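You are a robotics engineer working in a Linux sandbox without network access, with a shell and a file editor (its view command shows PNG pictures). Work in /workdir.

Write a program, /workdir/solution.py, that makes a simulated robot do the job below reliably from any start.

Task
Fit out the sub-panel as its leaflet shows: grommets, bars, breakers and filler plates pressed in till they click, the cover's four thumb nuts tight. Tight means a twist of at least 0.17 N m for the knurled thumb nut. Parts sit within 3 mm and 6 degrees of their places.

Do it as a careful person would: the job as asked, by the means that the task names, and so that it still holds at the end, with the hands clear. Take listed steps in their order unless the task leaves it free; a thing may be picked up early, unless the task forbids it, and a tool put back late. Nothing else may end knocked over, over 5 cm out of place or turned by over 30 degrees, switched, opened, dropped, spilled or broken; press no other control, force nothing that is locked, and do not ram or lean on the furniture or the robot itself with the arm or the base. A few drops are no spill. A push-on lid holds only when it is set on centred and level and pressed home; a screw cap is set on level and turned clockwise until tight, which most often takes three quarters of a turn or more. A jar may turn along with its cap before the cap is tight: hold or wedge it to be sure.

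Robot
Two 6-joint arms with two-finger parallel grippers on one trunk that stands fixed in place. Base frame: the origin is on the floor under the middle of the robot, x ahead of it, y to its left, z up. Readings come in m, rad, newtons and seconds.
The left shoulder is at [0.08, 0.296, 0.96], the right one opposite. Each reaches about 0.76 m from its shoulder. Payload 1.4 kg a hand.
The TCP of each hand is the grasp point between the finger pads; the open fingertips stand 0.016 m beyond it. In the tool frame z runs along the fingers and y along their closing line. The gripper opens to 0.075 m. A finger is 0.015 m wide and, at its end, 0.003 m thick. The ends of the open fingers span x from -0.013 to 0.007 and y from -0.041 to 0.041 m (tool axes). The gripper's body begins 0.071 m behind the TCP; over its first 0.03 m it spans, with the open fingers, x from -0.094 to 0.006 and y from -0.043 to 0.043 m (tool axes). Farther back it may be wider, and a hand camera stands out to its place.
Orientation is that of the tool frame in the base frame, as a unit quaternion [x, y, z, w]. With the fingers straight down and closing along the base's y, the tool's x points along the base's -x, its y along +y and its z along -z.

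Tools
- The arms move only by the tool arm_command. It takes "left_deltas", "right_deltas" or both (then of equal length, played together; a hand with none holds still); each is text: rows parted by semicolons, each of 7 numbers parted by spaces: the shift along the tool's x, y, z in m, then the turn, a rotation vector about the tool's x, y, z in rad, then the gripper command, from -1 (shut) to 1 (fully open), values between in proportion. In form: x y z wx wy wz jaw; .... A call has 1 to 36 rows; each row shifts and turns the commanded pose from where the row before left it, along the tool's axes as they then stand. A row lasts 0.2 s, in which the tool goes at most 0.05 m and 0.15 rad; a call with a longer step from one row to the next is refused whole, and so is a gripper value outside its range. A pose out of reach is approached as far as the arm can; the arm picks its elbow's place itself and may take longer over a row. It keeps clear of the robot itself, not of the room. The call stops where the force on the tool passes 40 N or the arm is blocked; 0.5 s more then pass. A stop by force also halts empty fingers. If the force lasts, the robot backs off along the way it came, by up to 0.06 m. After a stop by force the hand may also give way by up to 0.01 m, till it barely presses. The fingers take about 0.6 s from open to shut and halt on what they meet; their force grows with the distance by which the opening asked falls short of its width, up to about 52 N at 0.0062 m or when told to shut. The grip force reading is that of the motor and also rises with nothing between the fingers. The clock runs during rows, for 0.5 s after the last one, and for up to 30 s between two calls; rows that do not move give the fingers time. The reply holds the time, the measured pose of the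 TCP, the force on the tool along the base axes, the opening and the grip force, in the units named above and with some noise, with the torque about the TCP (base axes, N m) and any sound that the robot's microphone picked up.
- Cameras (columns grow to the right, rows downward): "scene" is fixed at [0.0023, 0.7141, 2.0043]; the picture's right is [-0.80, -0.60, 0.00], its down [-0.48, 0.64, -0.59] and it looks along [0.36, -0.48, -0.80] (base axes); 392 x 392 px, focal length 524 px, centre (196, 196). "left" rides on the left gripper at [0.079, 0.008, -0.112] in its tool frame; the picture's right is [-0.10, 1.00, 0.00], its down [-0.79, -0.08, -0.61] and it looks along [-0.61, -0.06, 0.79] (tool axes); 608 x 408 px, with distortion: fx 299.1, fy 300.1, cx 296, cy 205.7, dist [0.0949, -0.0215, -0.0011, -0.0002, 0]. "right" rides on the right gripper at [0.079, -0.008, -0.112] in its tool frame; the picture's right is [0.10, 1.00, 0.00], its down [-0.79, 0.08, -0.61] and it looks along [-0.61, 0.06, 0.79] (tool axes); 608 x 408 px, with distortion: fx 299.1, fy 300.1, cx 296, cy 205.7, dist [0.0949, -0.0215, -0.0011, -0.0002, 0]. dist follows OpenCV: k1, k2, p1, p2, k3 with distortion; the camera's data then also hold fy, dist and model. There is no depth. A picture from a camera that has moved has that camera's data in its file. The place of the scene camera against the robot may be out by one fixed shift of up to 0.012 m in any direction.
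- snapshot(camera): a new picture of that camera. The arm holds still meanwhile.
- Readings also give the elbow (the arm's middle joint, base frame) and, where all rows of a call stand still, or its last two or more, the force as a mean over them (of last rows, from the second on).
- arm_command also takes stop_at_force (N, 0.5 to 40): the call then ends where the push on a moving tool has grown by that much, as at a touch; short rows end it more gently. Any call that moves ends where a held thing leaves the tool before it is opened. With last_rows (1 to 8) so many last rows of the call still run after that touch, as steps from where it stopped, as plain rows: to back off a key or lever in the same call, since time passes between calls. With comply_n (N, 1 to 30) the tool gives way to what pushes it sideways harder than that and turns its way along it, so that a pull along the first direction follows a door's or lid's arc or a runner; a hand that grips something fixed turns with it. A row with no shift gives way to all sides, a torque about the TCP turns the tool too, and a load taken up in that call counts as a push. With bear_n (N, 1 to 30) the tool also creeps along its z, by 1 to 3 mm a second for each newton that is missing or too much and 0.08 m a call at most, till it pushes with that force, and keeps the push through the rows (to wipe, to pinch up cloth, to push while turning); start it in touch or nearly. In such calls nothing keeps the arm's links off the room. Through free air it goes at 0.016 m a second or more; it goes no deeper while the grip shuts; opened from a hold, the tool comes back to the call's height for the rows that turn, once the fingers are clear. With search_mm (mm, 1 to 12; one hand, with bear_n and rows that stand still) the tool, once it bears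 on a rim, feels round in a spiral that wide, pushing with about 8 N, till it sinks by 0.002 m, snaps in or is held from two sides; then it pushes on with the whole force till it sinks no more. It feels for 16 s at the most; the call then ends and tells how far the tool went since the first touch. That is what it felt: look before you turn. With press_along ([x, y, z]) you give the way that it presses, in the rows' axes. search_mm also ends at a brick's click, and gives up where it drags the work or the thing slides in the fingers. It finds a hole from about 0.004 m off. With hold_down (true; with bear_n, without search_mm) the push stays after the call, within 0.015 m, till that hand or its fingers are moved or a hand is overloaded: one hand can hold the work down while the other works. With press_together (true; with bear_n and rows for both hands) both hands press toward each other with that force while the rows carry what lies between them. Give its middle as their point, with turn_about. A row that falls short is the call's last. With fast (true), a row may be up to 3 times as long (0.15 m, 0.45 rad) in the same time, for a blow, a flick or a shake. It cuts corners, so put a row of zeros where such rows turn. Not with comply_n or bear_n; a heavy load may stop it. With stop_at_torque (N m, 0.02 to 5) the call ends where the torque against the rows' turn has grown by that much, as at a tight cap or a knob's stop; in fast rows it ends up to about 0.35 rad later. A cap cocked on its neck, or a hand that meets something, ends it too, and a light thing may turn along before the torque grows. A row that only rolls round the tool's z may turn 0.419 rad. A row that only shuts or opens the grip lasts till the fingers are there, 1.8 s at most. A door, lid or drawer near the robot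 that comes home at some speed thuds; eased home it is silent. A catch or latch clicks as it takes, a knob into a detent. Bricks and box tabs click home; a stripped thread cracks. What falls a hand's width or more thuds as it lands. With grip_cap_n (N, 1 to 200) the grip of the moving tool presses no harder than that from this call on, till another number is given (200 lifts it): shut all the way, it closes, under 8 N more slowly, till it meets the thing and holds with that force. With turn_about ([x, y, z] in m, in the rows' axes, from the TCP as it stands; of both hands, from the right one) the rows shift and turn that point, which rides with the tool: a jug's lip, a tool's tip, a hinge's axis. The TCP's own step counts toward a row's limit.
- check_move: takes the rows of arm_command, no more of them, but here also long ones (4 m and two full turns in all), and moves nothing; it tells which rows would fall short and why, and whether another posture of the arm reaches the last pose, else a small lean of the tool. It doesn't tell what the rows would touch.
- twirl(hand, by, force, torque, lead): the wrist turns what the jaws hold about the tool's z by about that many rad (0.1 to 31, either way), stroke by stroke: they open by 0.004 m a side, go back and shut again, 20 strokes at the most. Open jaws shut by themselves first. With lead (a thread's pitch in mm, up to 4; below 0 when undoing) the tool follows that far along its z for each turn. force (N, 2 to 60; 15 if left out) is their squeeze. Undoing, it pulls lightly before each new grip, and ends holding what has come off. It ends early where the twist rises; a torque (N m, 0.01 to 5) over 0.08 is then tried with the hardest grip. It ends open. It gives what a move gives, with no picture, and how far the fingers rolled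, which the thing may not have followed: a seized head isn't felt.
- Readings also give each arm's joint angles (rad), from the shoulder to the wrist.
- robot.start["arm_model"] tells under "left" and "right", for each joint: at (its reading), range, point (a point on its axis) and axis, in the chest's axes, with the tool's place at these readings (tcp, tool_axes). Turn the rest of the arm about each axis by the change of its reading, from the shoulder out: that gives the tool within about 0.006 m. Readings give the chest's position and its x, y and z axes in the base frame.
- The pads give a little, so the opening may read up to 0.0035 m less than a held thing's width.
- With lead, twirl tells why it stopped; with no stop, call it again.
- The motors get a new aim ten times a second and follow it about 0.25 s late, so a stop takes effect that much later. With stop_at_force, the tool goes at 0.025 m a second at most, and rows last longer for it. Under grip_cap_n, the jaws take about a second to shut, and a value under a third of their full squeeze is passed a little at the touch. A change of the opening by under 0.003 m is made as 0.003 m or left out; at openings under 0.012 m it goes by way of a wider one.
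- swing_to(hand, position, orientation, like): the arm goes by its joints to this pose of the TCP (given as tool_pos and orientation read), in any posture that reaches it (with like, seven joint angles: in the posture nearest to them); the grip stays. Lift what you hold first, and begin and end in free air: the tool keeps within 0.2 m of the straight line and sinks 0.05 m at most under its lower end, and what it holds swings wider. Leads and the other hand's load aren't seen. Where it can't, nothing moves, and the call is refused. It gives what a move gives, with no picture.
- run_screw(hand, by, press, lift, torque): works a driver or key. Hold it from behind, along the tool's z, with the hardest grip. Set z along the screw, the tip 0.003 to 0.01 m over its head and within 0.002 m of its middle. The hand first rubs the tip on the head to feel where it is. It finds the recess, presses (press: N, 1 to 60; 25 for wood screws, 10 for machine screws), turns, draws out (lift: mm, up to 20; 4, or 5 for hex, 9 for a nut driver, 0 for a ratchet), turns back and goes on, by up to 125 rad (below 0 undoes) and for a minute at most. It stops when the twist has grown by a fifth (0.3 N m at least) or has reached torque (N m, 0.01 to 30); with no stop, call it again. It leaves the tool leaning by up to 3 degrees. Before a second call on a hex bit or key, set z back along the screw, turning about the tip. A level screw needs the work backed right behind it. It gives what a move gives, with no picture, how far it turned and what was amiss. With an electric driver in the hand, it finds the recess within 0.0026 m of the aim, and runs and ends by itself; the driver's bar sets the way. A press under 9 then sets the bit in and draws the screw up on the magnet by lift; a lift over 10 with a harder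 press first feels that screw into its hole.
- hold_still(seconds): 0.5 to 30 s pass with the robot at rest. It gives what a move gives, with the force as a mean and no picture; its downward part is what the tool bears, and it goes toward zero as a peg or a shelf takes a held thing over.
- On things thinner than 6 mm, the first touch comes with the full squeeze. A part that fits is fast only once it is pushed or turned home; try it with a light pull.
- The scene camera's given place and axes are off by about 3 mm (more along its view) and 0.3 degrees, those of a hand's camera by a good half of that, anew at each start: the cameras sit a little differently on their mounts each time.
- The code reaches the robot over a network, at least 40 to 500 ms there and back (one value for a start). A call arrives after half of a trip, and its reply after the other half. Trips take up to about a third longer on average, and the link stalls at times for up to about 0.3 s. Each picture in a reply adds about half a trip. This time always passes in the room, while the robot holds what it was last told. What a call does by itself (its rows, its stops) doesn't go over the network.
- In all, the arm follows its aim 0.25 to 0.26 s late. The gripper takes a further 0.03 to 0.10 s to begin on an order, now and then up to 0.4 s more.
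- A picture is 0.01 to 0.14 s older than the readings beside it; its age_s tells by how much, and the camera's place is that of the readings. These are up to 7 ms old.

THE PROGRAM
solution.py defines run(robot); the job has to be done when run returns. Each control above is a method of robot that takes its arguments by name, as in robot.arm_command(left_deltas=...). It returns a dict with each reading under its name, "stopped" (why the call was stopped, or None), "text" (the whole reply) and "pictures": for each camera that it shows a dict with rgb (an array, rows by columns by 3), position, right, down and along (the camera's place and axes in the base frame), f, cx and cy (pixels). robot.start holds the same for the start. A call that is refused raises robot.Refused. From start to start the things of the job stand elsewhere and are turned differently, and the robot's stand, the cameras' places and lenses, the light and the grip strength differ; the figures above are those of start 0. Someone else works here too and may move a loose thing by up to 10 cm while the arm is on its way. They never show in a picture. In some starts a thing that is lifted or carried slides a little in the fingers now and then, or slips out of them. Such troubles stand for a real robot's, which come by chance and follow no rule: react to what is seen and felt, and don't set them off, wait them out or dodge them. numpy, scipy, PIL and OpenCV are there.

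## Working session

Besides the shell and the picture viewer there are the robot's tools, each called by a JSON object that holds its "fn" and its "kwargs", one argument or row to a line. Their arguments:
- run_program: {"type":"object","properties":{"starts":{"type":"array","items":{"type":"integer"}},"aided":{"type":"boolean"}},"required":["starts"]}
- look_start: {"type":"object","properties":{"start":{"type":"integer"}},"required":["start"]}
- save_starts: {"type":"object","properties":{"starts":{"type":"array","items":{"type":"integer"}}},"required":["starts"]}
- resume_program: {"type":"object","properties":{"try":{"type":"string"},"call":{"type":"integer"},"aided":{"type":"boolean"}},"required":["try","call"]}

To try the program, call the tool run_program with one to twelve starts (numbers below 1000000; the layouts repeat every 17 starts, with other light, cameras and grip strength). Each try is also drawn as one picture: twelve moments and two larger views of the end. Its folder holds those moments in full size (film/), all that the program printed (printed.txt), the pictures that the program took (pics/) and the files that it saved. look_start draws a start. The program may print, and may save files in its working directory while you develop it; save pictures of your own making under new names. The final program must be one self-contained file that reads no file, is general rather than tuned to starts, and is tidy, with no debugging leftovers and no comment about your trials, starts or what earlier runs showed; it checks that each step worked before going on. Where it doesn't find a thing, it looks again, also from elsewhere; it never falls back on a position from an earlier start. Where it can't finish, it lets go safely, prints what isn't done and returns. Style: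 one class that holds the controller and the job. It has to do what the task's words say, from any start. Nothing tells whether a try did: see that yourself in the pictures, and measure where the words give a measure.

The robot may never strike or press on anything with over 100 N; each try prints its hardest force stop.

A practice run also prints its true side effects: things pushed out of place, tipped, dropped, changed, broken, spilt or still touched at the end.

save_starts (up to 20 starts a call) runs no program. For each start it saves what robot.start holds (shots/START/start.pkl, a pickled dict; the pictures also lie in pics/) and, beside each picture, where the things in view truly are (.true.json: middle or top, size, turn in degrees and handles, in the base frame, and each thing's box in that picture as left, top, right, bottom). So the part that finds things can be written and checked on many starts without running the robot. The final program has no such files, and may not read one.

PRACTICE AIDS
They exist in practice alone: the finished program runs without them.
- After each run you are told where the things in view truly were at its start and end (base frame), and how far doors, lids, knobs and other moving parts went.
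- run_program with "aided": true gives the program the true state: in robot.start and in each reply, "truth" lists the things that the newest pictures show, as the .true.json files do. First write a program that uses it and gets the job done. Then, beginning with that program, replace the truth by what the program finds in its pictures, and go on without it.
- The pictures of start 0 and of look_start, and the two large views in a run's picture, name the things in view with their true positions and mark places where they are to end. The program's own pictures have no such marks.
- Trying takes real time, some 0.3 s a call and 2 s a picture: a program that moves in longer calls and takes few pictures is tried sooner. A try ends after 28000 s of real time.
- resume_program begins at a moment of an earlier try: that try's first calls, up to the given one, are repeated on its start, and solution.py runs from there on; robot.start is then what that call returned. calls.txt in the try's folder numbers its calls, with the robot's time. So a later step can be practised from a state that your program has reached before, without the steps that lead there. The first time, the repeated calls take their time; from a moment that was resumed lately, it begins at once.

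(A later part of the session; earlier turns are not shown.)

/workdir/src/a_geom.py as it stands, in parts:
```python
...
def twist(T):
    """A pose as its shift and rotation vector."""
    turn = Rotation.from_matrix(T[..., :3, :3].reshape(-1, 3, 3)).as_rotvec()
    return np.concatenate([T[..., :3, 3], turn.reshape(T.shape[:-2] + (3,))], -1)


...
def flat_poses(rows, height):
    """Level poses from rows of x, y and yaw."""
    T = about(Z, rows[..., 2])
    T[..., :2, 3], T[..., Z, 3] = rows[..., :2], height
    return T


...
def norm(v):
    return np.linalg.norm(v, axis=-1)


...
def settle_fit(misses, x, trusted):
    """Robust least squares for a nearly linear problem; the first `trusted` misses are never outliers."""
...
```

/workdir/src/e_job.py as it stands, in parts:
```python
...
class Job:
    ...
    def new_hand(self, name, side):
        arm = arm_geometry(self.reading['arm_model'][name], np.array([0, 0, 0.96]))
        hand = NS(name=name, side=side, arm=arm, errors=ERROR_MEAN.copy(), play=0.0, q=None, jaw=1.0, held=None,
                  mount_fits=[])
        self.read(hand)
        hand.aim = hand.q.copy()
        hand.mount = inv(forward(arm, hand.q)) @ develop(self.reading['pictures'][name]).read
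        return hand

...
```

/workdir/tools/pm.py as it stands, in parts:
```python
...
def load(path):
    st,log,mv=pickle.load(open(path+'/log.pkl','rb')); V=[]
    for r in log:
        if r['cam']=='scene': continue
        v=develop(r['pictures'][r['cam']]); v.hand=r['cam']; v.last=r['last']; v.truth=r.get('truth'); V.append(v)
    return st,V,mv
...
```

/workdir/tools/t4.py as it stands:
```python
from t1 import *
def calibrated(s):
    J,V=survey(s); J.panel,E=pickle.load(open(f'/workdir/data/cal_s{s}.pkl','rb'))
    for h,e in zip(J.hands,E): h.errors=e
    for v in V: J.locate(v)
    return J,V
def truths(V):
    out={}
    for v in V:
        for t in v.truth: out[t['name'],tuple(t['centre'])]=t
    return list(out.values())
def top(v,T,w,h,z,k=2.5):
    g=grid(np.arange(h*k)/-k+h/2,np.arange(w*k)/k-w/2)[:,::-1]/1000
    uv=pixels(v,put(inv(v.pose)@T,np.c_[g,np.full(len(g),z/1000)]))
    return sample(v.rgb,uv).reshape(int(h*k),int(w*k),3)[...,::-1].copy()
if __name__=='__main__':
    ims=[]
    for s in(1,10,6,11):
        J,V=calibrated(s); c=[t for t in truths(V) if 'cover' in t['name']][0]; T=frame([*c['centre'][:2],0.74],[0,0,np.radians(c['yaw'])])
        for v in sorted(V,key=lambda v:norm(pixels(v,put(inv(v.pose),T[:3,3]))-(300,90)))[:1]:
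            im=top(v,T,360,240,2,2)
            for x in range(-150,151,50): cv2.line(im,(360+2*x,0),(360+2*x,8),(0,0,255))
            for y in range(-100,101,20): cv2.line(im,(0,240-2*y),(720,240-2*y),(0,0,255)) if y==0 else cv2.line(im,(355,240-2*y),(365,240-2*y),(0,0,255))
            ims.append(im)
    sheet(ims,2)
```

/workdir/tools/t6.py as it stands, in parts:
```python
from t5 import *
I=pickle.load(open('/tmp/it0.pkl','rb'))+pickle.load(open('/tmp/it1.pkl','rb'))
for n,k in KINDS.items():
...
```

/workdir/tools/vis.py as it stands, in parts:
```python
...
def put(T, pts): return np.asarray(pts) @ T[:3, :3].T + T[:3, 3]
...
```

```bash
cd /workdir/tools && cat > t7.py <<'EOF'
from t5 import *
I=pickle.load(open('/tmp/it0.pkl','rb'))+pickle.load(open('/tmp/it1.pkl','rb'))
for s in range(17):
    c=[i for i in I if i.s==s and i.score>0.4]; A=np.array([put(i.world,KINDS[i.kind].middle) for i in c]); B=np.array([i.truth['centre'] for i in c])
    x=settle_fit(lambda x:((put(flat_poses(x,0),A)-B)[:,:2]/0.001).ravel(),np.zeros(3),0); r=(put(flat_poses(x,0),A)-B)[:,:2]*1000
    P=pickle.load(open(f'/workdir/data/cal_s{s}.pkl','rb'))[0]; st=pickle.load(open(f'/workdir/shots/{s}/start.pkl','rb'))
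    cy=[np.degrees(twist(i.world)[5])-i.truth['yaw'] for i in c if i.kind=='cover']
    print(s,len(c),(x[:2]*1000).round(0),np.degrees(x[2]).round(1),'res',np.median(norm(r)).round(1),'panel yaw',np.degrees(twist(P)[5]).round(1),np.round(cy,1),st['chest position'],np.round(st['arm_model']['left']['point'][0],4),np.round(st['arm_model']['right']['point'][0],4))
EOF
python t7.py
```

```text
0 2 [10. -0.] 0.8 res 2.2 panel yaw -91.0 [-1.6] [-0.0001, 0.0001, 0.96] [ 0.06    0.3    -0.0409] [ 0.06   -0.3    -0.0409]
1 4 [-4.  4.] 0.7 res 1.1 panel yaw -90.9 [-1.4 -1.4] [0.0002, -0.0, 0.9602] [ 0.06    0.3    -0.0409] [ 0.06   -0.3    -0.0409]
2 5 [2. 1.] -0.1 res 1.3 panel yaw -90.0 [-0.2] [0.0001, 0.0, 0.9599] [ 0.06    0.3    -0.0409] [ 0.06   -0.3    -0.0409]
3 4 [1. 5.] -1.3 res 1.8 panel yaw -89.9 [] [0.0, -0.0001, 0.9602] [ 0.06    0.3    -0.0409] [ 0.06   -0.3    -0.0409]
4 3 [-5.  1.] -0.1 res 1.0 panel yaw -90.1 [ 0.  -0.2] [0.0, 0.0001, 0.9601] [ 0.06    0.3    -0.0409] [ 0.06   -0.3    -0.0409]
5 5 [5. 4.] 0.4 res 1.5 panel yaw -90.5 [0.] [-0.0, -0.0, 0.9601] [ 0.06    0.3    -0.0409] [ 0.06   -0.3    -0.0409]
6 12 [-9.  1.] -0.9 res 2.2 panel yaw -89.3 [1.1] [0.0001, 0.0001, 0.96] [ 0.06    0.3    -0.0409] [ 0.06   -0.3    -0.0409]
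7 3 [-10. -23.] 3.3 res 7.7 panel yaw -89.4 [0.3] [0.0001, 0.0, 0.9599] [ 0.06    0.3    -0.0409] [ 0.06   -0.3    -0.0409]
8 7 [3. 3.] -0.8 res 2.0 panel yaw -89.5 [0.4 0.7 0.4] [-0.0002, -0.0002, 0.96] [ 0.06    0.3    -0.0409] [ 0.06   -0.3    -0.0409]
9 4 [1. 2.] -0.1 res 1.1 panel yaw -89.9 [-0.3 -0.6] [-0.0, -0.0, 0.96] [ 0.06    0.3    -0.0409] [ 0.06   -0.3    -0.0409]
10 10 [4. 0.] 0.1 res 1.9 panel yaw -90.2 [-0.5 -0.3 -0.4] [0.0, 0.0, 0.9601] [ 0.06    0.3    -0.0409] [ 0.06   -0.3    -0.0409]
11 8 [7. 0.] 0.6 res 2.6 panel yaw -90.8 [-0.9 -1.3] [-0.0, -0.0001, 0.9601] [ 0.06    0.3    -0.0409] [ 0.06   -0.3    -0.0409]
12 6 [-2. -3.] -0.2 res 2.0 panel yaw -89.5 [-0.1] [0.0001, 0.0003, 0.9601] [ 0.06    0.3    -0.0409] [ 0.06   -0.3    -0.0409]
13 11 [-3. -1.] 0.3 res 2.5 panel yaw -90.2 [0.1 0.1 0.3] [0.0001, 0.0, 0.9601] [ 0.06    0.3    -0.0409] [ 0.06   -0.3    -0.0409]
14 10 [ 2. -4.] 1.8 res 3.0 panel yaw -89.7 [-0.1] [-0.0, -0.0002, 0.96] [ 0.06    0.3    -0.0409] [ 0.06   -0.3    -0.0409]
15 11 [-2.  3.] -0.4 res 1.1 panel yaw -89.7 [0.2 0.3] [0.0001, -0.0002, 0.9601] [ 0.06    0.3    -0.0409] [ 0.06   -0.3    -0.0409]
16 13 [6. 3.] -1.4 res 2.4 panel yaw -88.8 [0.8 1.4] [0.0, -0.0001, 0.96] [ 0.06    0.3    -0.0409] [ 0.06   -0.3    -0.0409]
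```

```bash
cd /workdir && ls -la . src tools data && wc src/*
```

```text
.:
total 60
drwxr-xr-x 10 agent agent  4096 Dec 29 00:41 .
drwxr-xr-x 22 root  root   4096 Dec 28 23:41 ..
drwxr-xr-x  2 agent agent  4096 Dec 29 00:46 data
drwxr-xr-x  2 agent agent  4096 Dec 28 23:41 pics
drwxr-xr-x 28 agent agent  4096 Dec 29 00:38 runs
drwxr-xr-x 19 agent agent  4096 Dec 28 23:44 shots
-rw-r--r--  1 agent agent 15489 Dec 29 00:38 solution.py
drwxr-xr-x  2 agent agent  4096 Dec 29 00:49 src
drwxr-xr-x  3 agent agent  4096 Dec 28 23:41 start0
drwxr-xr-x  2 agent agent  4096 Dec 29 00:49 tools
drwxr-xr-x  2 agent agent  4096 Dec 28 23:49 v

data:
total 560
drwxr-xr-x  2 agent agent   4096 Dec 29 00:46 .
drwxr-xr-x 10 agent agent   4096 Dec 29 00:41 ..
-rw-r--r--  1 agent agent 389217 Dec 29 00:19 cal1.pkl
-rw-r--r--  1 agent agent 101838 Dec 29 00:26 cal2.pkl
-rw-r--r--  1 agent agent    632 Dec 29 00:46 cal_s0.pkl
-rw-r--r--  1 agent agent    632 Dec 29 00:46 cal_s1.pkl
-rw-r--r--  1 agent agent    632 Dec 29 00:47 cal_s10.pkl
-rw-r--r--  1 agent agent    632 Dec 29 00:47 cal_s11.pkl
-rw-r--r--  1 agent agent    632 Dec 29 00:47 cal_s12.pkl
-rw-r--r--  1 agent agent    632 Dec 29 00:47 cal_s13.pkl
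-rw-r--r--  1 agent agent    632 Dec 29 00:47 cal_s14.pkl
-rw-r--r--  1 agent agent    632 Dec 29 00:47 cal_s15.pkl
-rw-r--r--  1 agent agent    632 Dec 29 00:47 cal_s16.pkl
-rw-r--r--  1 agent agent    632 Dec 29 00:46 cal_s2.pkl
-rw-r--r--  1 agent agent    632 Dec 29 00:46 cal_s3.pkl
-rw-r--r--  1 agent agent    632 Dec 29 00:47 cal_s4.pkl
-rw-r--r--  1 agent agent    632 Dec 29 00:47 cal_s5.pkl
-rw-r--r--  1 agent agent    632 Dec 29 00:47 cal_s6.pkl
-rw-r--r--  1 agent agent    632 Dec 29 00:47 cal_s7.pkl
-rw-r--r--  1 agent agent    632 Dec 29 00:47 cal_s8.pkl
-rw-r--r--  1 agent agent    632 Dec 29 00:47 cal_s9.pkl
lrwxrwxrwx  1 agent agent     18 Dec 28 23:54 s0 -> ../runs/005_start0
lrwxrwxrwx  1 agent agent     18 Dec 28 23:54 s1 -> ../runs/005_start1
lrwxrwxrwx  1 agent agent     19 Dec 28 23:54 s10 -> ../runs/006_start10
lrwxrwxrwx  1 agent agent     19 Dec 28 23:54 s11 -> ../runs/006_start11
lrwxrwxrwx  1 agent agent     19 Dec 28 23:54 s12 -> ../runs/006_start12
lrwxrwxrwx  1 agent agent     19 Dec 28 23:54 s13 -> ../runs/006_start13
lrwxrwxrwx  1 agent agent     19 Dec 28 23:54 s14 -> ../runs/006_start14
lrwxrwxrwx  1 agent agent     19 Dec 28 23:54 s15 -> ../runs/006_start15
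lrwxrwxrwx  1 agent agent     19 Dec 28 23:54 s16 -> ../runs/006_start16
lrwxrwxrwx  1 agent agent     18 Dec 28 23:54 s2 -> ../runs/005_start2
lrwxrwxrwx  1 agent agent     18 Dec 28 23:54 s3 -> ../runs/005_start3
lrwxrwxrwx  1 agent agent     18 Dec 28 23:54 s4 -> ../runs/005_start4
lrwxrwxrwx  1 agent agent     18 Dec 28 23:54 s5 -> ../runs/005_start5
lrwxrwxrwx  1 agent agent     18 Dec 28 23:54 s6 -> ../runs/005_start6
lrwxrwxrwx  1 agent agent     18 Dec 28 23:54 s7 -> ../runs/005_start7
lrwxrwxrwx  1 agent agent     18 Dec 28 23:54 s8 -> ../runs/005_start8
lrwxrwxrwx  1 agent agent     18 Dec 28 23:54 s9 -> ../runs/006_start9

src:
total 52
drwxr-xr-x  2 agent agent  4096 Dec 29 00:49 .
drwxr-xr-x 10 agent agent  4096 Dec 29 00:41 ..
-rw-r--r--  1 agent agent  5976 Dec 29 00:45 a_geom.py
-rw-r--r--  1 agent agent 14976 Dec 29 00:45 b_vision.py
-rw-r--r--  1 agent agent  2636 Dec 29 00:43 c_models.py
-rw-r--r--  1 agent agent  4457 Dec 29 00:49 d_parts.py
-rw-r--r--  1 agent agent  7583 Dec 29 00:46 e_job.py

tools:
total 128
drwxr-xr-x  2 agent agent  4096 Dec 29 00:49 .
drwxr-xr-x 10 agent agent  4096 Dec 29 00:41 ..
-rw-r--r--  1 agent agent  2286 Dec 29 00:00 arm.py
-rw-r--r--  1 agent agent  1855 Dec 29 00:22 ba.py
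-rw-r--r--  1 agent agent  2366 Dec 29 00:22 ba2.py
-rw-r--r--  1 agent agent  2466 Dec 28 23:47 base.py
-rw-r--r--  1 agent agent  1992 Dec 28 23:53 base2.py
-rw-r--r--  1 agent agent   349 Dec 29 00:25 cal3.py
-rw-r--r--  1 agent agent  1665 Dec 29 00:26 cal4.py
-rw-r--r--  1 agent agent  3262 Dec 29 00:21 calfit.py
-rw-r--r--  1 agent agent   730 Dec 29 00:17 crop.py
-rw-r--r--  1 agent agent  1167 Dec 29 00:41 dev.py
-rw-r--r--  1 agent agent  2416 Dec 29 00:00 exp.py
-rw-r--r--  1 agent agent  1581 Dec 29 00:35 hm.py
-rw-r--r--  1 agent agent  1625 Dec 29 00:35 hm2.py
-rw-r--r--  1 agent agent   846 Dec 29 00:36 hm3.py
-rw-r--r--  1 agent agent   683 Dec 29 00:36 hm4.py
-rw-r--r--  1 agent agent  2790 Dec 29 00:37 hm5.py
-rw-r--r--  1 agent agent  1478 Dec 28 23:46 kin.py
-rw-r--r--  1 agent agent   692 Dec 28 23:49 mont.py
-rw-r--r--  1 agent agent  4622 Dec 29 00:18 pm.py
-rw-r--r--  1 agent agent  1507 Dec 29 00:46 t1.py
-rw-r--r--  1 agent agent   554 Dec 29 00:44 t2.py
-rw-r--r--  1 agent agent   748 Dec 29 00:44 t3.py
-rw-r--r--  1 agent agent  1192 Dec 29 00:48 t4.py
-rw-r--r--  1 agent agent  1615 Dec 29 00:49 t5.py
-rw-r--r--  1 agent agent   669 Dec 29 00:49 t6.py
-rw-r--r--  1 agent agent   886 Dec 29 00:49 t7.py
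-rw-r--r--  1 agent agent 10343 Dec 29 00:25 vis.py
  164   898  5976 src/a_geom.py
  259  2032 14976 src/b_vision.py
   49   396  2636 src/c_models.py
   83   611  4457 src/d_parts.py
  134   828  7583 src/e_job.py
  689  4765 35628 total
```

```bash
cd /workdir && cat src/a_geom.py src/b_vision.py
```

```text
"""Fit out the sub-panel: grommets, bars, breakers, cover, thumb nuts and filler plates.

Everything is found by fitting solid models to the hand cameras' pictures. The panel also serves as the
target on which the arms' readings are calibrated. Poses are 4 x 4 matrices in metres; models are drawn in mm.
"""
from functools import lru_cache
from types import SimpleNamespace as NS

import cv2
import numpy as np
from scipy.spatial import ConvexHull
from scipy.spatial.transform import Rotation

# ---------------------------------------------------------------- poses

X, Y, Z = 0, 1, 2
UP = np.array([0.0, 0.0, 1.0])


def frame(shift=(0, 0, 0), turn=(0, 0, 0)):
    shift, turn = np.broadcast_arrays(np.asarray(shift, float), np.asarray(turn, float))
    T = np.zeros(shift.shape[:-1] + (4, 4))
    T[..., :3, :3] = Rotation.from_rotvec(turn.reshape(-1, 3).copy()).as_matrix().reshape(T[..., :3, :3].shape)
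    T[..., :3, 3], T[..., 3, 3] = shift, 1
    return T


def about(axis, angle):
    angle = np.asarray(angle, float)
    T = np.zeros(angle.shape + (4, 4))
    i, j = (axis + 1) % 3, (axis + 2) % 3
    T[..., axis, axis] = T[..., 3, 3] = 1
    T[..., i, i] = T[..., j, j] = np.cos(angle)
    T[..., j, i] = np.sin(angle)
    T[..., i, j] = -T[..., j, i]
    return T


def inv(T):
    out = np.zeros_like(T)
    out[..., :3, :3] = np.swapaxes(T[..., :3, :3], -1, -2)
    out[..., :3, 3] = -(out[..., :3, :3] @ T[..., :3, 3:])[..., 0]
    out[..., 3, 3] = 1
    return out


def put(T, points):
    """Points (n, 3) carried by one pose or by each of a stack of poses; one point by one pose."""
    points = np.asarray(points, float)
    shift = T[..., :3, 3] if points.ndim == 1 else T[..., None, :3, 3]
    return points @ np.swapaxes(T[..., :3, :3], -1, -2) + shift


def twist(T):
    """A pose as its shift and rotation vector."""
    turn = Rotation.from_matrix(T[..., :3, :3].reshape(-1, 3, 3)).as_rotvec()
    return np.concatenate([T[..., :3, 3], turn.reshape(T.shape[:-2] + (3,))], -1)


def untwist(v):
    return frame(v[..., :3], v[..., 3:])


def flat_poses(rows, height):
    """Level poses from rows of x, y and yaw."""
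    T = about(Z, rows[..., 2])
    T[..., :2, 3], T[..., Z, 3] = rows[..., :2], height
    return T


def lifted(T, height):
    return frame(np.multiply.outer(height, UP)) @ T


def norm(v):
    return np.linalg.norm(v, axis=-1)


def grid(*axes):
    return np.stack(np.meshgrid(*axes, indexing='ij'), -1).reshape(-1, len(axes))


def settle_fit(misses, x, trusted):
    """Robust least squares for a nearly linear problem; the first `trusted` misses are never outliers."""
    for _ in range(2):
        r = misses(x)
        J = np.array([misses(x + d) - r for d in 1e-5 * np.eye(len(x))]).T * 1e5
        w = np.ones(len(r))
        for _ in range(8):
            d = -np.linalg.solve(J.T @ (J * w[:, None]), J.T @ (w * r))
            w[trusted:] = 1 / (1 + ((r + J @ d)[trusted:] / 2.5) ** 2)
        x = x + d
    return x


# ---------------------------------------------------------------- the arm

AXES = (Z, Y, Y, Y, X, Z)
JOINTS = [0, 1, 3, 4, 5, 6]
MASSES = ((1, (0, 0, 0.13), 1.2), (2, (-0.04, 0, 0.12), 0.9), (3, (0, 0, 0.04), 0.4), (4, (0, 0, 0.02), 0.4),
          (5, (0, 0, 0.07), 0.6))


def arm_geometry(model, chest):
    """Links and limits of an arm, with its joints counted from the upright posture."""
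    at, axis, point, limits = (np.array(model[key])[JOINTS] for key in ('at', 'axis', 'point', 'range'))
    side = np.sign(axis[0, Z])
    sign, zero = np.array([side, 1, 1, 1, side, side]), np.array([0, 0, 0, 0, np.pi / 2, 0])
    q = (at - zero) * sign
    point = np.vstack([point, model['tcp']]) + chest
    point[4] = point[5] = point[5] + axis[5] * ((point[4] - point[5]) @ axis[5])
    links, T = [], np.eye(4)
    for i in range(7):
        links.append(put(inv(T), point[i]))
        T = T @ frame(links[-1]) @ (about(AXES[i], q[i]) if i < 6 else np.eye(4))
    limits = np.sort((limits - zero[:, None]) * sign[:, None], 1)
    return NS(links=np.array(links), shifts=frame(links), limits=limits, sign=sign, zero=zero)


def link_frames(arm, q):
    T, out = np.eye(4), []
    for i in range(6):
        T = T @ arm.shifts[i] @ about(AXES[i], q[..., i])
        out.append(T)
    return out + [T @ arm.shifts[6]]


def forward(arm, q):
    return link_frames(arm, q)[6]


def inverse(arm, T):
    L, R = arm.links, T[..., :3, :3]
    wrist = T[..., :3, 3] - R @ L[6] - L[0]
    q0 = np.arctan2(wrist[..., Y], wrist[..., X])
    M = about(Z, -q0)[..., :3, :3] @ R
    pitch = np.arctan2(M[..., 0, 2], M[..., 2, 2]) % (2 * np.pi)
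    r = np.hypot(wrist[..., X], wrist[..., Y]) - L[1, X] - L[4, Z] * np.sin(pitch)
    h = wrist[..., Z] - L[1, Z] - L[4, Z] * np.cos(pitch)
    upper, fore = L[2, Z], np.hypot(L[3, X], L[3, Z])
    elbow = np.arccos(((r * r + h * h - upper ** 2 - fore ** 2) / (2 * upper * fore)).clip(-1, 1))
    q1 = np.arctan2(r, h) - np.arctan2(fore * np.sin(elbow), upper + fore * np.cos(elbow))
    q2 = elbow + np.arctan2(-L[3, X], L[3, Z])
    return np.stack([q0, q1, q2, pitch - q1 - q2, -np.arcsin(M[..., 1, 2].clip(-1, 1)),
                     np.arctan2(M[..., 1, 0], M[..., 1, 1])], -1)


def slack(arm, q):
    """How far a posture is from the joints' limits and from a stretched elbow."""
    return np.minimum(np.minimum(q - arm.limits[:, 0], arm.limits[:, 1] - q).min(-1), q[..., 2] - 0.45)


def sag(arm, q):
    """What the joints give under the arm's weight, unseen by the motors."""
    F = link_frames(arm, q)
    torque = np.zeros(q.shape)
    for j in (3, 4):
        for link, centre, mass in MASSES:
            if link >= j:
                lever = F[link][..., :3, :3] @ np.array(centre) + F[link][..., :3, 3] - F[j][..., :3, 3]
                torque[..., j] -= (np.cross(lever, 9.81 * mass * UP) * F[j][..., :3, AXES[j]]).sum(-1)
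    return np.array([0, 0, 0, 0.009, 0, 0]) * torque + np.array([0, 0, 0, 0.002, 0.004, 0]) * np.tanh(torque / 0.1)


# ---------------------------------------------------------------- solid models and their fit to pictures

PAINTS = dict(wood=(165, 130, 92), board=(140, 100, 50), steel=(128, 128, 130), black=(48, 45, 42), hole=(40, 28, 16),
              copper=(215, 120, 65), white=(205, 198, 185), metal=(175, 172, 166), green=(40, 120, 50),
              red=(190, 45, 40), blue=(45, 85, 175), brass=(200, 155, 50), yellow=(215, 160, 25), hand=(55, 53, 50))
PAINT = {name: i for i, name in enumerate(PAINTS)}
TINT = np.log(np.array(list(PAINTS.values()), float) + 20)
OPPONENT = np.array([[1 / 3, 1 / 3, 1 / 3], [0.9, -0.9, 0], [0.45, 0.45, -0.9]])


def solid(paint, corners, step=2.5, edges=True):
    """A convex solid, with marks spread along its edges."""
    pts = np.array(corners, float) / 1000
    hull = ConvexHull(pts)
    planes, face = np.unique(np.round(hull.equations, 6) + 0.0, axis=0, return_inverse=True)
    marks = []
    for i, neighbours in enumerate(hull.neighbors if edges else []):
        for j in neighbours:
            if i < j and face[i] != face[j]:
                a, b = pts[list(set(hull.simplices[i]) & set(hull.simplices[j]))]
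                count = max(1, round(norm(b - a) * 1000 / step))
                for t in (np.arange(count) + 0.5) / count:
                    marks.append([*(a + t * (b - a)), *(b - a) / norm(b - a), *planes[face[i], :3], *planes[face[j], :3]])
    low, high = pts.min(0), pts.max(0)
    return NS(paint=PAINT[paint], planes=planes, pts=pts, faces=pts[hull.simplices], normals=hull.equations[:, :3],
              low=low, high=high, radius=norm(pts - (low + high) / 2).max(), marks=np.array(marks).reshape(-1, 12))


def box(paint, x, y, z, **options):
    """x and y are spans, or lengths about zero."""
    x, y = [(-v / 2, v / 2) if np.isscalar(v) else v for v in (x, y)]
    return solid(paint, grid(x, y, z), **options)


def rod(paint, at, diameter, span, axis=Z, sides=16, **options):
    angle = (np.arange(sides) + 0.5) * 2 * np.pi / sides
    radius = np.resize(diameter, 2) / 2 / np.cos(np.pi / sides) ** 0.67
    pts = np.array([(at[0] + r * np.cos(a), at[1] + r * np.sin(a), h) for a in angle for r, h in zip(radius, span)])
    return solid(paint, pts[:, {Z: [0, 1, 2], Y: [0, 2, 1]}[axis]], **options)


def shape(solids):
    return NS(solids=solids, marks=np.vstack([s.marks for s in solids]),
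              owner=np.concatenate([np.full(len(s.marks), i) for i, s in enumerate(solids)]),
              mids=np.array([(s.low + s.high) / 2 for s in solids]), radii=np.array([s.radius for s in solids]),
              low=np.min([s.low for s in solids], 0), high=np.max([s.high for s in solids], 0))


def cast(scene, rays):
    """The nearest hit of each camera ray on a list of (shape, pose in the camera's frame)."""
    n = len(rays)
    hit = NS(depth=np.full(n, 9.0), thing=np.full(n, -1), solid=np.full(n, -1), paint=np.full(n, -1),
             normal=np.zeros((n, 3)))
    length2 = (rays ** 2).sum(1)
    for k, (model, T) in enumerate(scene):
        eye, local = -T[:3, 3] @ T[:3, :3], rays @ T[:3, :3]
        rel = model.mids - eye
        near = (rel ** 2).sum(1)[:, None] - np.maximum(rel @ local.T, 0) ** 2 / length2 < model.radii[:, None] ** 2
        for i in np.flatnonzero(near.any(1)):
            s, idx = model.solids[i], np.flatnonzero(near[i])
            slope = s.planes[:, :3] @ local[idx].T + 1e-12
            t = -(s.planes[:, :3] @ eye + s.planes[:, 3])[:, None] / slope
            enter = np.where(slope < 0, t, -9)
            first = enter.max(0)
            ok = (first < np.where(slope > 0, t, 9).min(0)) & (first > 0) & (first < hit.depth[idx])
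            if ok.any():
                idx = idx[ok]
                hit.depth[idx], hit.thing[idx], hit.solid[idx], hit.paint[idx] = first[ok], k, i, s.paint
                hit.normal[idx] = s.planes[enter[:, ok].argmax(0), :3] @ T[:3, :3].T
    return hit


def develop(picture):
    """A picture freed of its distortion, with the camera's pose as it was read."""
    (h, w), f, centre = picture['rgb'].shape[:2], picture['f'], np.array([picture['cx'], picture['cy']])
    lens = np.array([[f, 0, centre[0]], [0, picture.get('fy', f), centre[1]], [0, 0, 1]])
    f *= 1.06
    ideal = np.array([[f, 0, centre[0]], [0, f, centre[1]], [0, 0, 1]])
    distortion = np.array(picture.get('dist', np.zeros(5)), float)
    mx, my = cv2.initUndistortRectifyMap(lens, distortion, None, ideal, (w, h), cv2.CV_32FC1)
    rgb = cv2.remap(picture['rgb'].astype(np.float32), mx, my, cv2.INTER_CUBIC, borderMode=cv2.BORDER_REPLICATE)
    axes = Rotation.from_matrix(np.array([picture[key] for key in ('right', 'down', 'along')]).T)
    return NS(log=np.log(cv2.GaussianBlur(rgb.clip(0, 255), (0, 0), 0.8) + 20), f=f, centre=centre, size=np.array([w, h]),
              rgb=rgb.clip(0, 255).astype(np.uint8),  #dbg
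              valid=(mx > 1) & (mx < w - 2) & (my > 3) & (my < h - 2), read=frame(picture['position'], axes.as_rotvec()))


def pixels(view, P):
    return P[..., :2] / np.maximum(P[..., 2:], 1e-3) * view.f + view.centre


def rays_at(view, uv):
    return np.c_[(uv - view.centre) / view.f, np.ones(len(uv))]


def sample(image, uv):
    flat = np.asarray(uv, np.float32).reshape(-1, 2)
    where = np.vstack([flat, np.zeros((256 - len(flat) % 256, 2), np.float32)]).reshape(-1, 256, 2)
    out = cv2.remap(image, where, None, cv2.INTER_LINEAR, borderMode=cv2.BORDER_REPLICATE)
    return out.reshape(-1, *image.shape[2:])[:len(flat)].reshape(*uv.shape[:-1], *image.shape[2:])


def outline(view, model, T, others=()):
    """The edge marks of a model that the camera can see, with the colour step expected across each."""
    m, R = model.marks, T[:3, :3]
    P = put(T, m[:, :3])
    front_a, front_b = (m[:, 6:9] @ R.T * P).sum(1) < 0, (m[:, 9:] @ R.T * P).sum(1) < 0
    smooth = (m[:, 6:9] * m[:, 9:]).sum(1) > 0.85
    uv = pixels(view, P)
    inside = (P[:, Z] > 0.02) & (uv > 3).all(1) & (uv < view.size - 4).all(1)
    idx = np.flatnonzero(np.where(smooth, front_a != front_b, front_a | front_b) & inside)
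    idx = idx[view.valid[uv[idx, 1].astype(int), uv[idx, 0].astype(int)]]
    P, uv = P[idx], uv[idx]
    along = pixels(view, P + m[idx, 3:6] @ R.T * 1e-3) - uv
    span = norm(along) + 1e-9
    normal = along[:, ::-1] * (-1, 1) / span[:, None]
    hit = cast([(model, T), *others], rays_at(view, np.vstack([uv + normal * d for d in (-0.15, 0.15, -2, 2)])))
    thing, owner, depth, paint, face = (a.reshape(4, len(idx), *a.shape[1:])
                                        for a in (hit.thing, hit.solid, hit.depth, hit.paint, hit.normal))
    before = depth < P[:, Z] - 0.002
    own = ((thing[:2] == 0) & (owner[:2] == model.owner[idx]) & (np.abs(depth[:2] - P[:, Z]) < 0.002)).any(0)
    covered = before[:2].any(0) | ((thing[2:] != 0) & before[2:]).any(0)
    differs = (paint[2] != paint[3]) | ((face[2] * face[3]).sum(1) < 0.8) | (np.abs(depth[2] - depth[3]) > 0.012)
    clean = (paint[0] == paint[2]) & (paint[1] == paint[3])
    keep = own & ~covered & differs & clean & (span > 0.25e-3 * view.f / P[:, Z])
    step = np.where((paint[2:] >= 0).all(0)[:, None], TINT[paint[3]] - TINT[paint[2]], 0) @ OPPONENT.T
    return NS(idx=idx[keep], pts=m[idx[keep], :3], normal=normal[keep], step=step[keep], uv=uv[keep])


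def matches(view, marks, uv, reach):
    """For each mark: how far across its edge the picture's edge lies, and how sure that is."""
    t = np.arange(-reach - 1.5, reach + 1.6, 0.5)
    profile = sample(view.log, uv[:, None] + marks.normal[:, None] * t[:, None]) @ OPPONENT.T
    slope, t = profile[:, 2:] - profile[:, :-2], t[1:-1]
    size = norm(marks.step)[:, None]
    signed = np.maximum((slope * (marks.step / (size + 1e-9))[:, None]).sum(2), 0)
    r = np.where(size > 0.45, signed, np.abs(slope[..., 0]))
    peak = (r[:, 1:-1] >= r[:, :-2]) & (r[:, 1:-1] > r[:, 2:])
    merit = peak * np.sqrt(r[:, 1:-1]) * np.exp(-0.5 * (t[1:-1] / (0.8 * reach)) ** 2)
    k, found = merit.argmax(1) + 1, merit.max(1) > 0
    a, b, c = (r[np.arange(len(k)), k + d] for d in (-1, 0, 1))
    offset = t[k] + 0.25 * (a - c) / np.minimum(a - 2 * b + c, -1e-6)
    return found * offset, found * b ** 2 / (b ** 2 + 0.04 ** 2)


def jacobian(view, T, marks):
    """Pixels across each edge per small shift and turn of the model in its own axes."""
    P = put(T, marks.pts)
    g = np.c_[marks.normal, -(marks.normal * P[:, :2]).sum(1) / P[:, Z]] * (view.f / P[:, 2:]) @ T[:3, :3]
    return np.c_[g, np.cross(marks.pts, g)]


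def fit(view, model, T, others=(), prior=None, reaches=(8, 5, 3, 2, 1.5), centre=None):
    """Draw a model's pose in the camera's frame onto the picture's edges; None if too little of it shows."""
    prior = stiffness(0.02, 0.2) if prior is None else prior
    back = inv(T if centre is None else centre)
    for reach in reaches:
        marks = outline(view, model, T, others)
        if len(marks.idx) < 10:
            return None
        for _ in range(3):
            offset, sure = matches(view, marks, pixels(view, put(T, marks.pts)), reach)
            J, away, d = jacobian(view, T, marks), twist(back @ T), np.zeros(6)
            for scale in (reach, reach / 2, reach / 3):
                w = sure / (1 + ((offset - J @ d) / scale) ** 2) ** 2 / 4
                info = J.T @ (J * w[:, None])
                d = np.linalg.solve(info + prior, J.T @ (w * offset) - prior @ away)
            T = T @ untwist(d)
    good = sure * np.exp(-0.5 * ((offset - J @ d) / 0.7) ** 2)
    return NS(T=T, info=info, score=good.mean(), count=len(good), marks=marks, good=good)


def stiffness(shift, turn):
    """The information matrix of a pose that is known to within these spreads."""
    return np.diag(1 / np.r_[np.resize(shift, 3), np.resize(turn, 3)] ** 2)


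# Lightness, warmth and greenness of each paint against the table's wood, and their spreads.
LOOKS = dict(wood=((-0.05, 0, 0), (0.22, 0.06, 0.015)), board=((-0.34, 0.12, 0.02), (0.2, 0.07, 0.017)),
             steel=((-0.2, -0.3, -0.02), (0.32, 0.08, 0.013)), black=((-0.7, -0.29, -0.027), (0.3, 0.07, 0.015)),
             hole=((-1.3, 0.1, -0.01), (0.25, 0.15, 0.035)), copper=((-0.1, 0.35, -0.06), (0.35, 0.18, 0.035)),
             white=((0.3, -0.24, -0.012), (0.2, 0.07, 0.013)), metal=((0.1, -0.29, -0.02), (0.3, 0.07, 0.013)),
             green=((-0.4, -0.4, 0.35), (0.3, 0.08, 0.13)), red=((-0.4, 0.4, -0.35), (0.3, 0.2, 0.12)),
             blue=((-0.3, -0.95, -0.05), (0.3, 0.22, 0.04)), brass=((-0.1, 0.45, 0.12), (0.3, 0.2, 0.06)),
             yellow=((-0.1, 0.6, 0.2), (0.3, 0.25, 0.09)), hand=((-0.8, -0.2, -0.02), (0.25, 0.09, 0.015)))
COARSE = 2


def coarse_pixels(view):
    return grid(np.arange(0, view.size[1], COARSE), np.arange(0, view.size[0], COARSE))[:, ::-1].astype(float)


def rate_paints(view):
    """How well each paint suits each pixel of a coarse grid; the table in the picture sets the white balance."""
    features = view.log[::COARSE, ::COARSE] @ np.array([[1 / 3, 1, -0.5], [1 / 3, 0, 1], [1 / 3, -1, -0.5]])
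    rays = rays_at(view, coarse_pixels(view)) @ view.pose[:3, :3].T
    spot = view.pose[:3, 3] + rays * ((TABLE_Z - view.pose[Z, 3]) / np.minimum(rays[:, 2:], -1e-3))
    near = (np.abs(spot[:, :2] - (0.45, 0)) < (0.3, 0.55)).all(1).reshape(features.shape[:2])
    seen = features[near & view.valid[::COARSE, ::COARSE]]
    wood = np.array([4.9, 0.38, 0.03])
    for spread in ((1, 0.12, 0.05), (1, 0.1, 0.04), (0.5, 0.08, 0.03), (0.5, 0.06, 0.02), (0.4, 0.05, 0.02)):
        w = np.exp(-0.5 * (((seen - wood) / spread) ** 2).sum(1))
        wood = (w @ seen + wood) / (w.sum() + 1)
    view.features, view.wood = features - wood, wood  #dbg
    mean, spread = np.array([LOOKS[name] for name in PAINTS], np.float32).transpose(1, 0, 2)
    off = (((features - wood).astype(np.float32)[..., None, :] - mean) / spread) ** 2
    return -2.5 * np.log1p(off.sum(-1) / 4) - 0.3 * np.log(spread.prod(1))


def speckles(model, count):
    """Points spread over a model's open surface: place, normal, paint and the area that each stands for."""
    random, rows = np.random.default_rng(0), []
    areas = [norm(np.cross(s.faces[:, 1] - s.faces[:, 0], s.faces[:, 2] - s.faces[:, 0])) / 2 for s in model.solids]
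    worth = [4 if s.paint in (PAINT['red'], PAINT['blue'], PAINT['green'], PAINT['copper']) else 1 for s in model.solids]
    for s, area, k in zip(model.solids, areas, worth):
        n = int(np.ceil(count * k * area.sum() / sum(a.sum() for a in areas)))
        which = np.searchsorted(np.cumsum(area) / area.sum(), (np.arange(n) + 0.5) / n)
        pts = np.einsum('nk,nki->ni', random.dirichlet((1, 1, 1), n), s.faces[which])
        above = pts + s.normals[which] * 4e-4
        free = np.all([(above @ o.planes[:, :3].T + o.planes[:, 3]).max(1) > 0 for o in model.solids], 0)
        rows.append(np.c_[pts, s.normals[which], np.full(n, s.paint), np.full(n, area.sum() / n)][free])
    return np.vstack(rows)


def explain(view, scene):
    """Note on a view's coarse grid the paint and depth that the known things (shape, pose) account for."""
    back = inv(view.pose)
    hit = cast([(model, back @ T) for model, T in scene], rays_at(view, coarse_pixels(view)))
    view.depth = np.where(view.valid[::COARSE, ::COARSE], hit.depth.reshape(view.suits.shape[:2]), 0)
    view.paint = np.maximum(hit.paint, 0).reshape(view.depth.shape)
    view.gain = (view.suits - np.take_along_axis(view.suits, view.paint[..., None], 2)).clip(-4, 4)
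    view.depth[[0, -1]] = view.depth[:, [0, -1]] = 0


def gains(view, dots, poses):
    """For each pose: how much better the picture is explained with the thing there, and the pixels seen."""
    T = (inv(view.pose) @ poses).astype(np.float32)
    dots = dots.astype(np.float32)
    P = T[:, :3, :3] @ dots[:, :3].T + T[:, :3, 3:]
    facing = -(np.einsum('nji,nj->ni', T[:, :3, :3], T[:, :3, 3]) @ dots[:, 3:6].T + (dots[:, :3] * dots[:, 3:6]).sum(1))
    depth = np.maximum(P[:, Z], 0.01)
    u, v = (((P[:, i] / depth * view.f + view.centre[i]) / COARSE + 0.5).clip(0, view.depth.shape[1 - i] - 1).astype(int)
            for i in (X, Y))
    area = np.maximum(facing, 0) * dots[:, 7] * view.f ** 2 / depth ** 3 * (depth < view.depth[v, u] + 0.003)
    return (area * view.gain[v, u, dots[:, 6].astype(int)]).sum(1), area.sum(1)


def edge_gains(view, marks, poses, blur):
    """For each pose in the camera's frame: how much of the expected colour steps the picture shows there."""
    soft = cv2.GaussianBlur(view.log, (0, 0), blur) @ OPPONENT.T.astype(np.float32)
    size = norm(marks.step)
    use = np.flatnonzero(size > 0.45)
    use = use[::len(use) // 160 + 1]
    uv = pixels(view, put(poses, marks.pts[use]))
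    step = sample(soft, uv + blur * marks.normal[use]) - sample(soft, uv - blur * marks.normal[use])
    agree = (step * (marks.step[use] / size[use, None])).sum(-1) * sample(view.valid.astype(np.float32), uv)
    return np.sqrt(agree.clip(0)).sum(-1) / max(len(use), 1)
```

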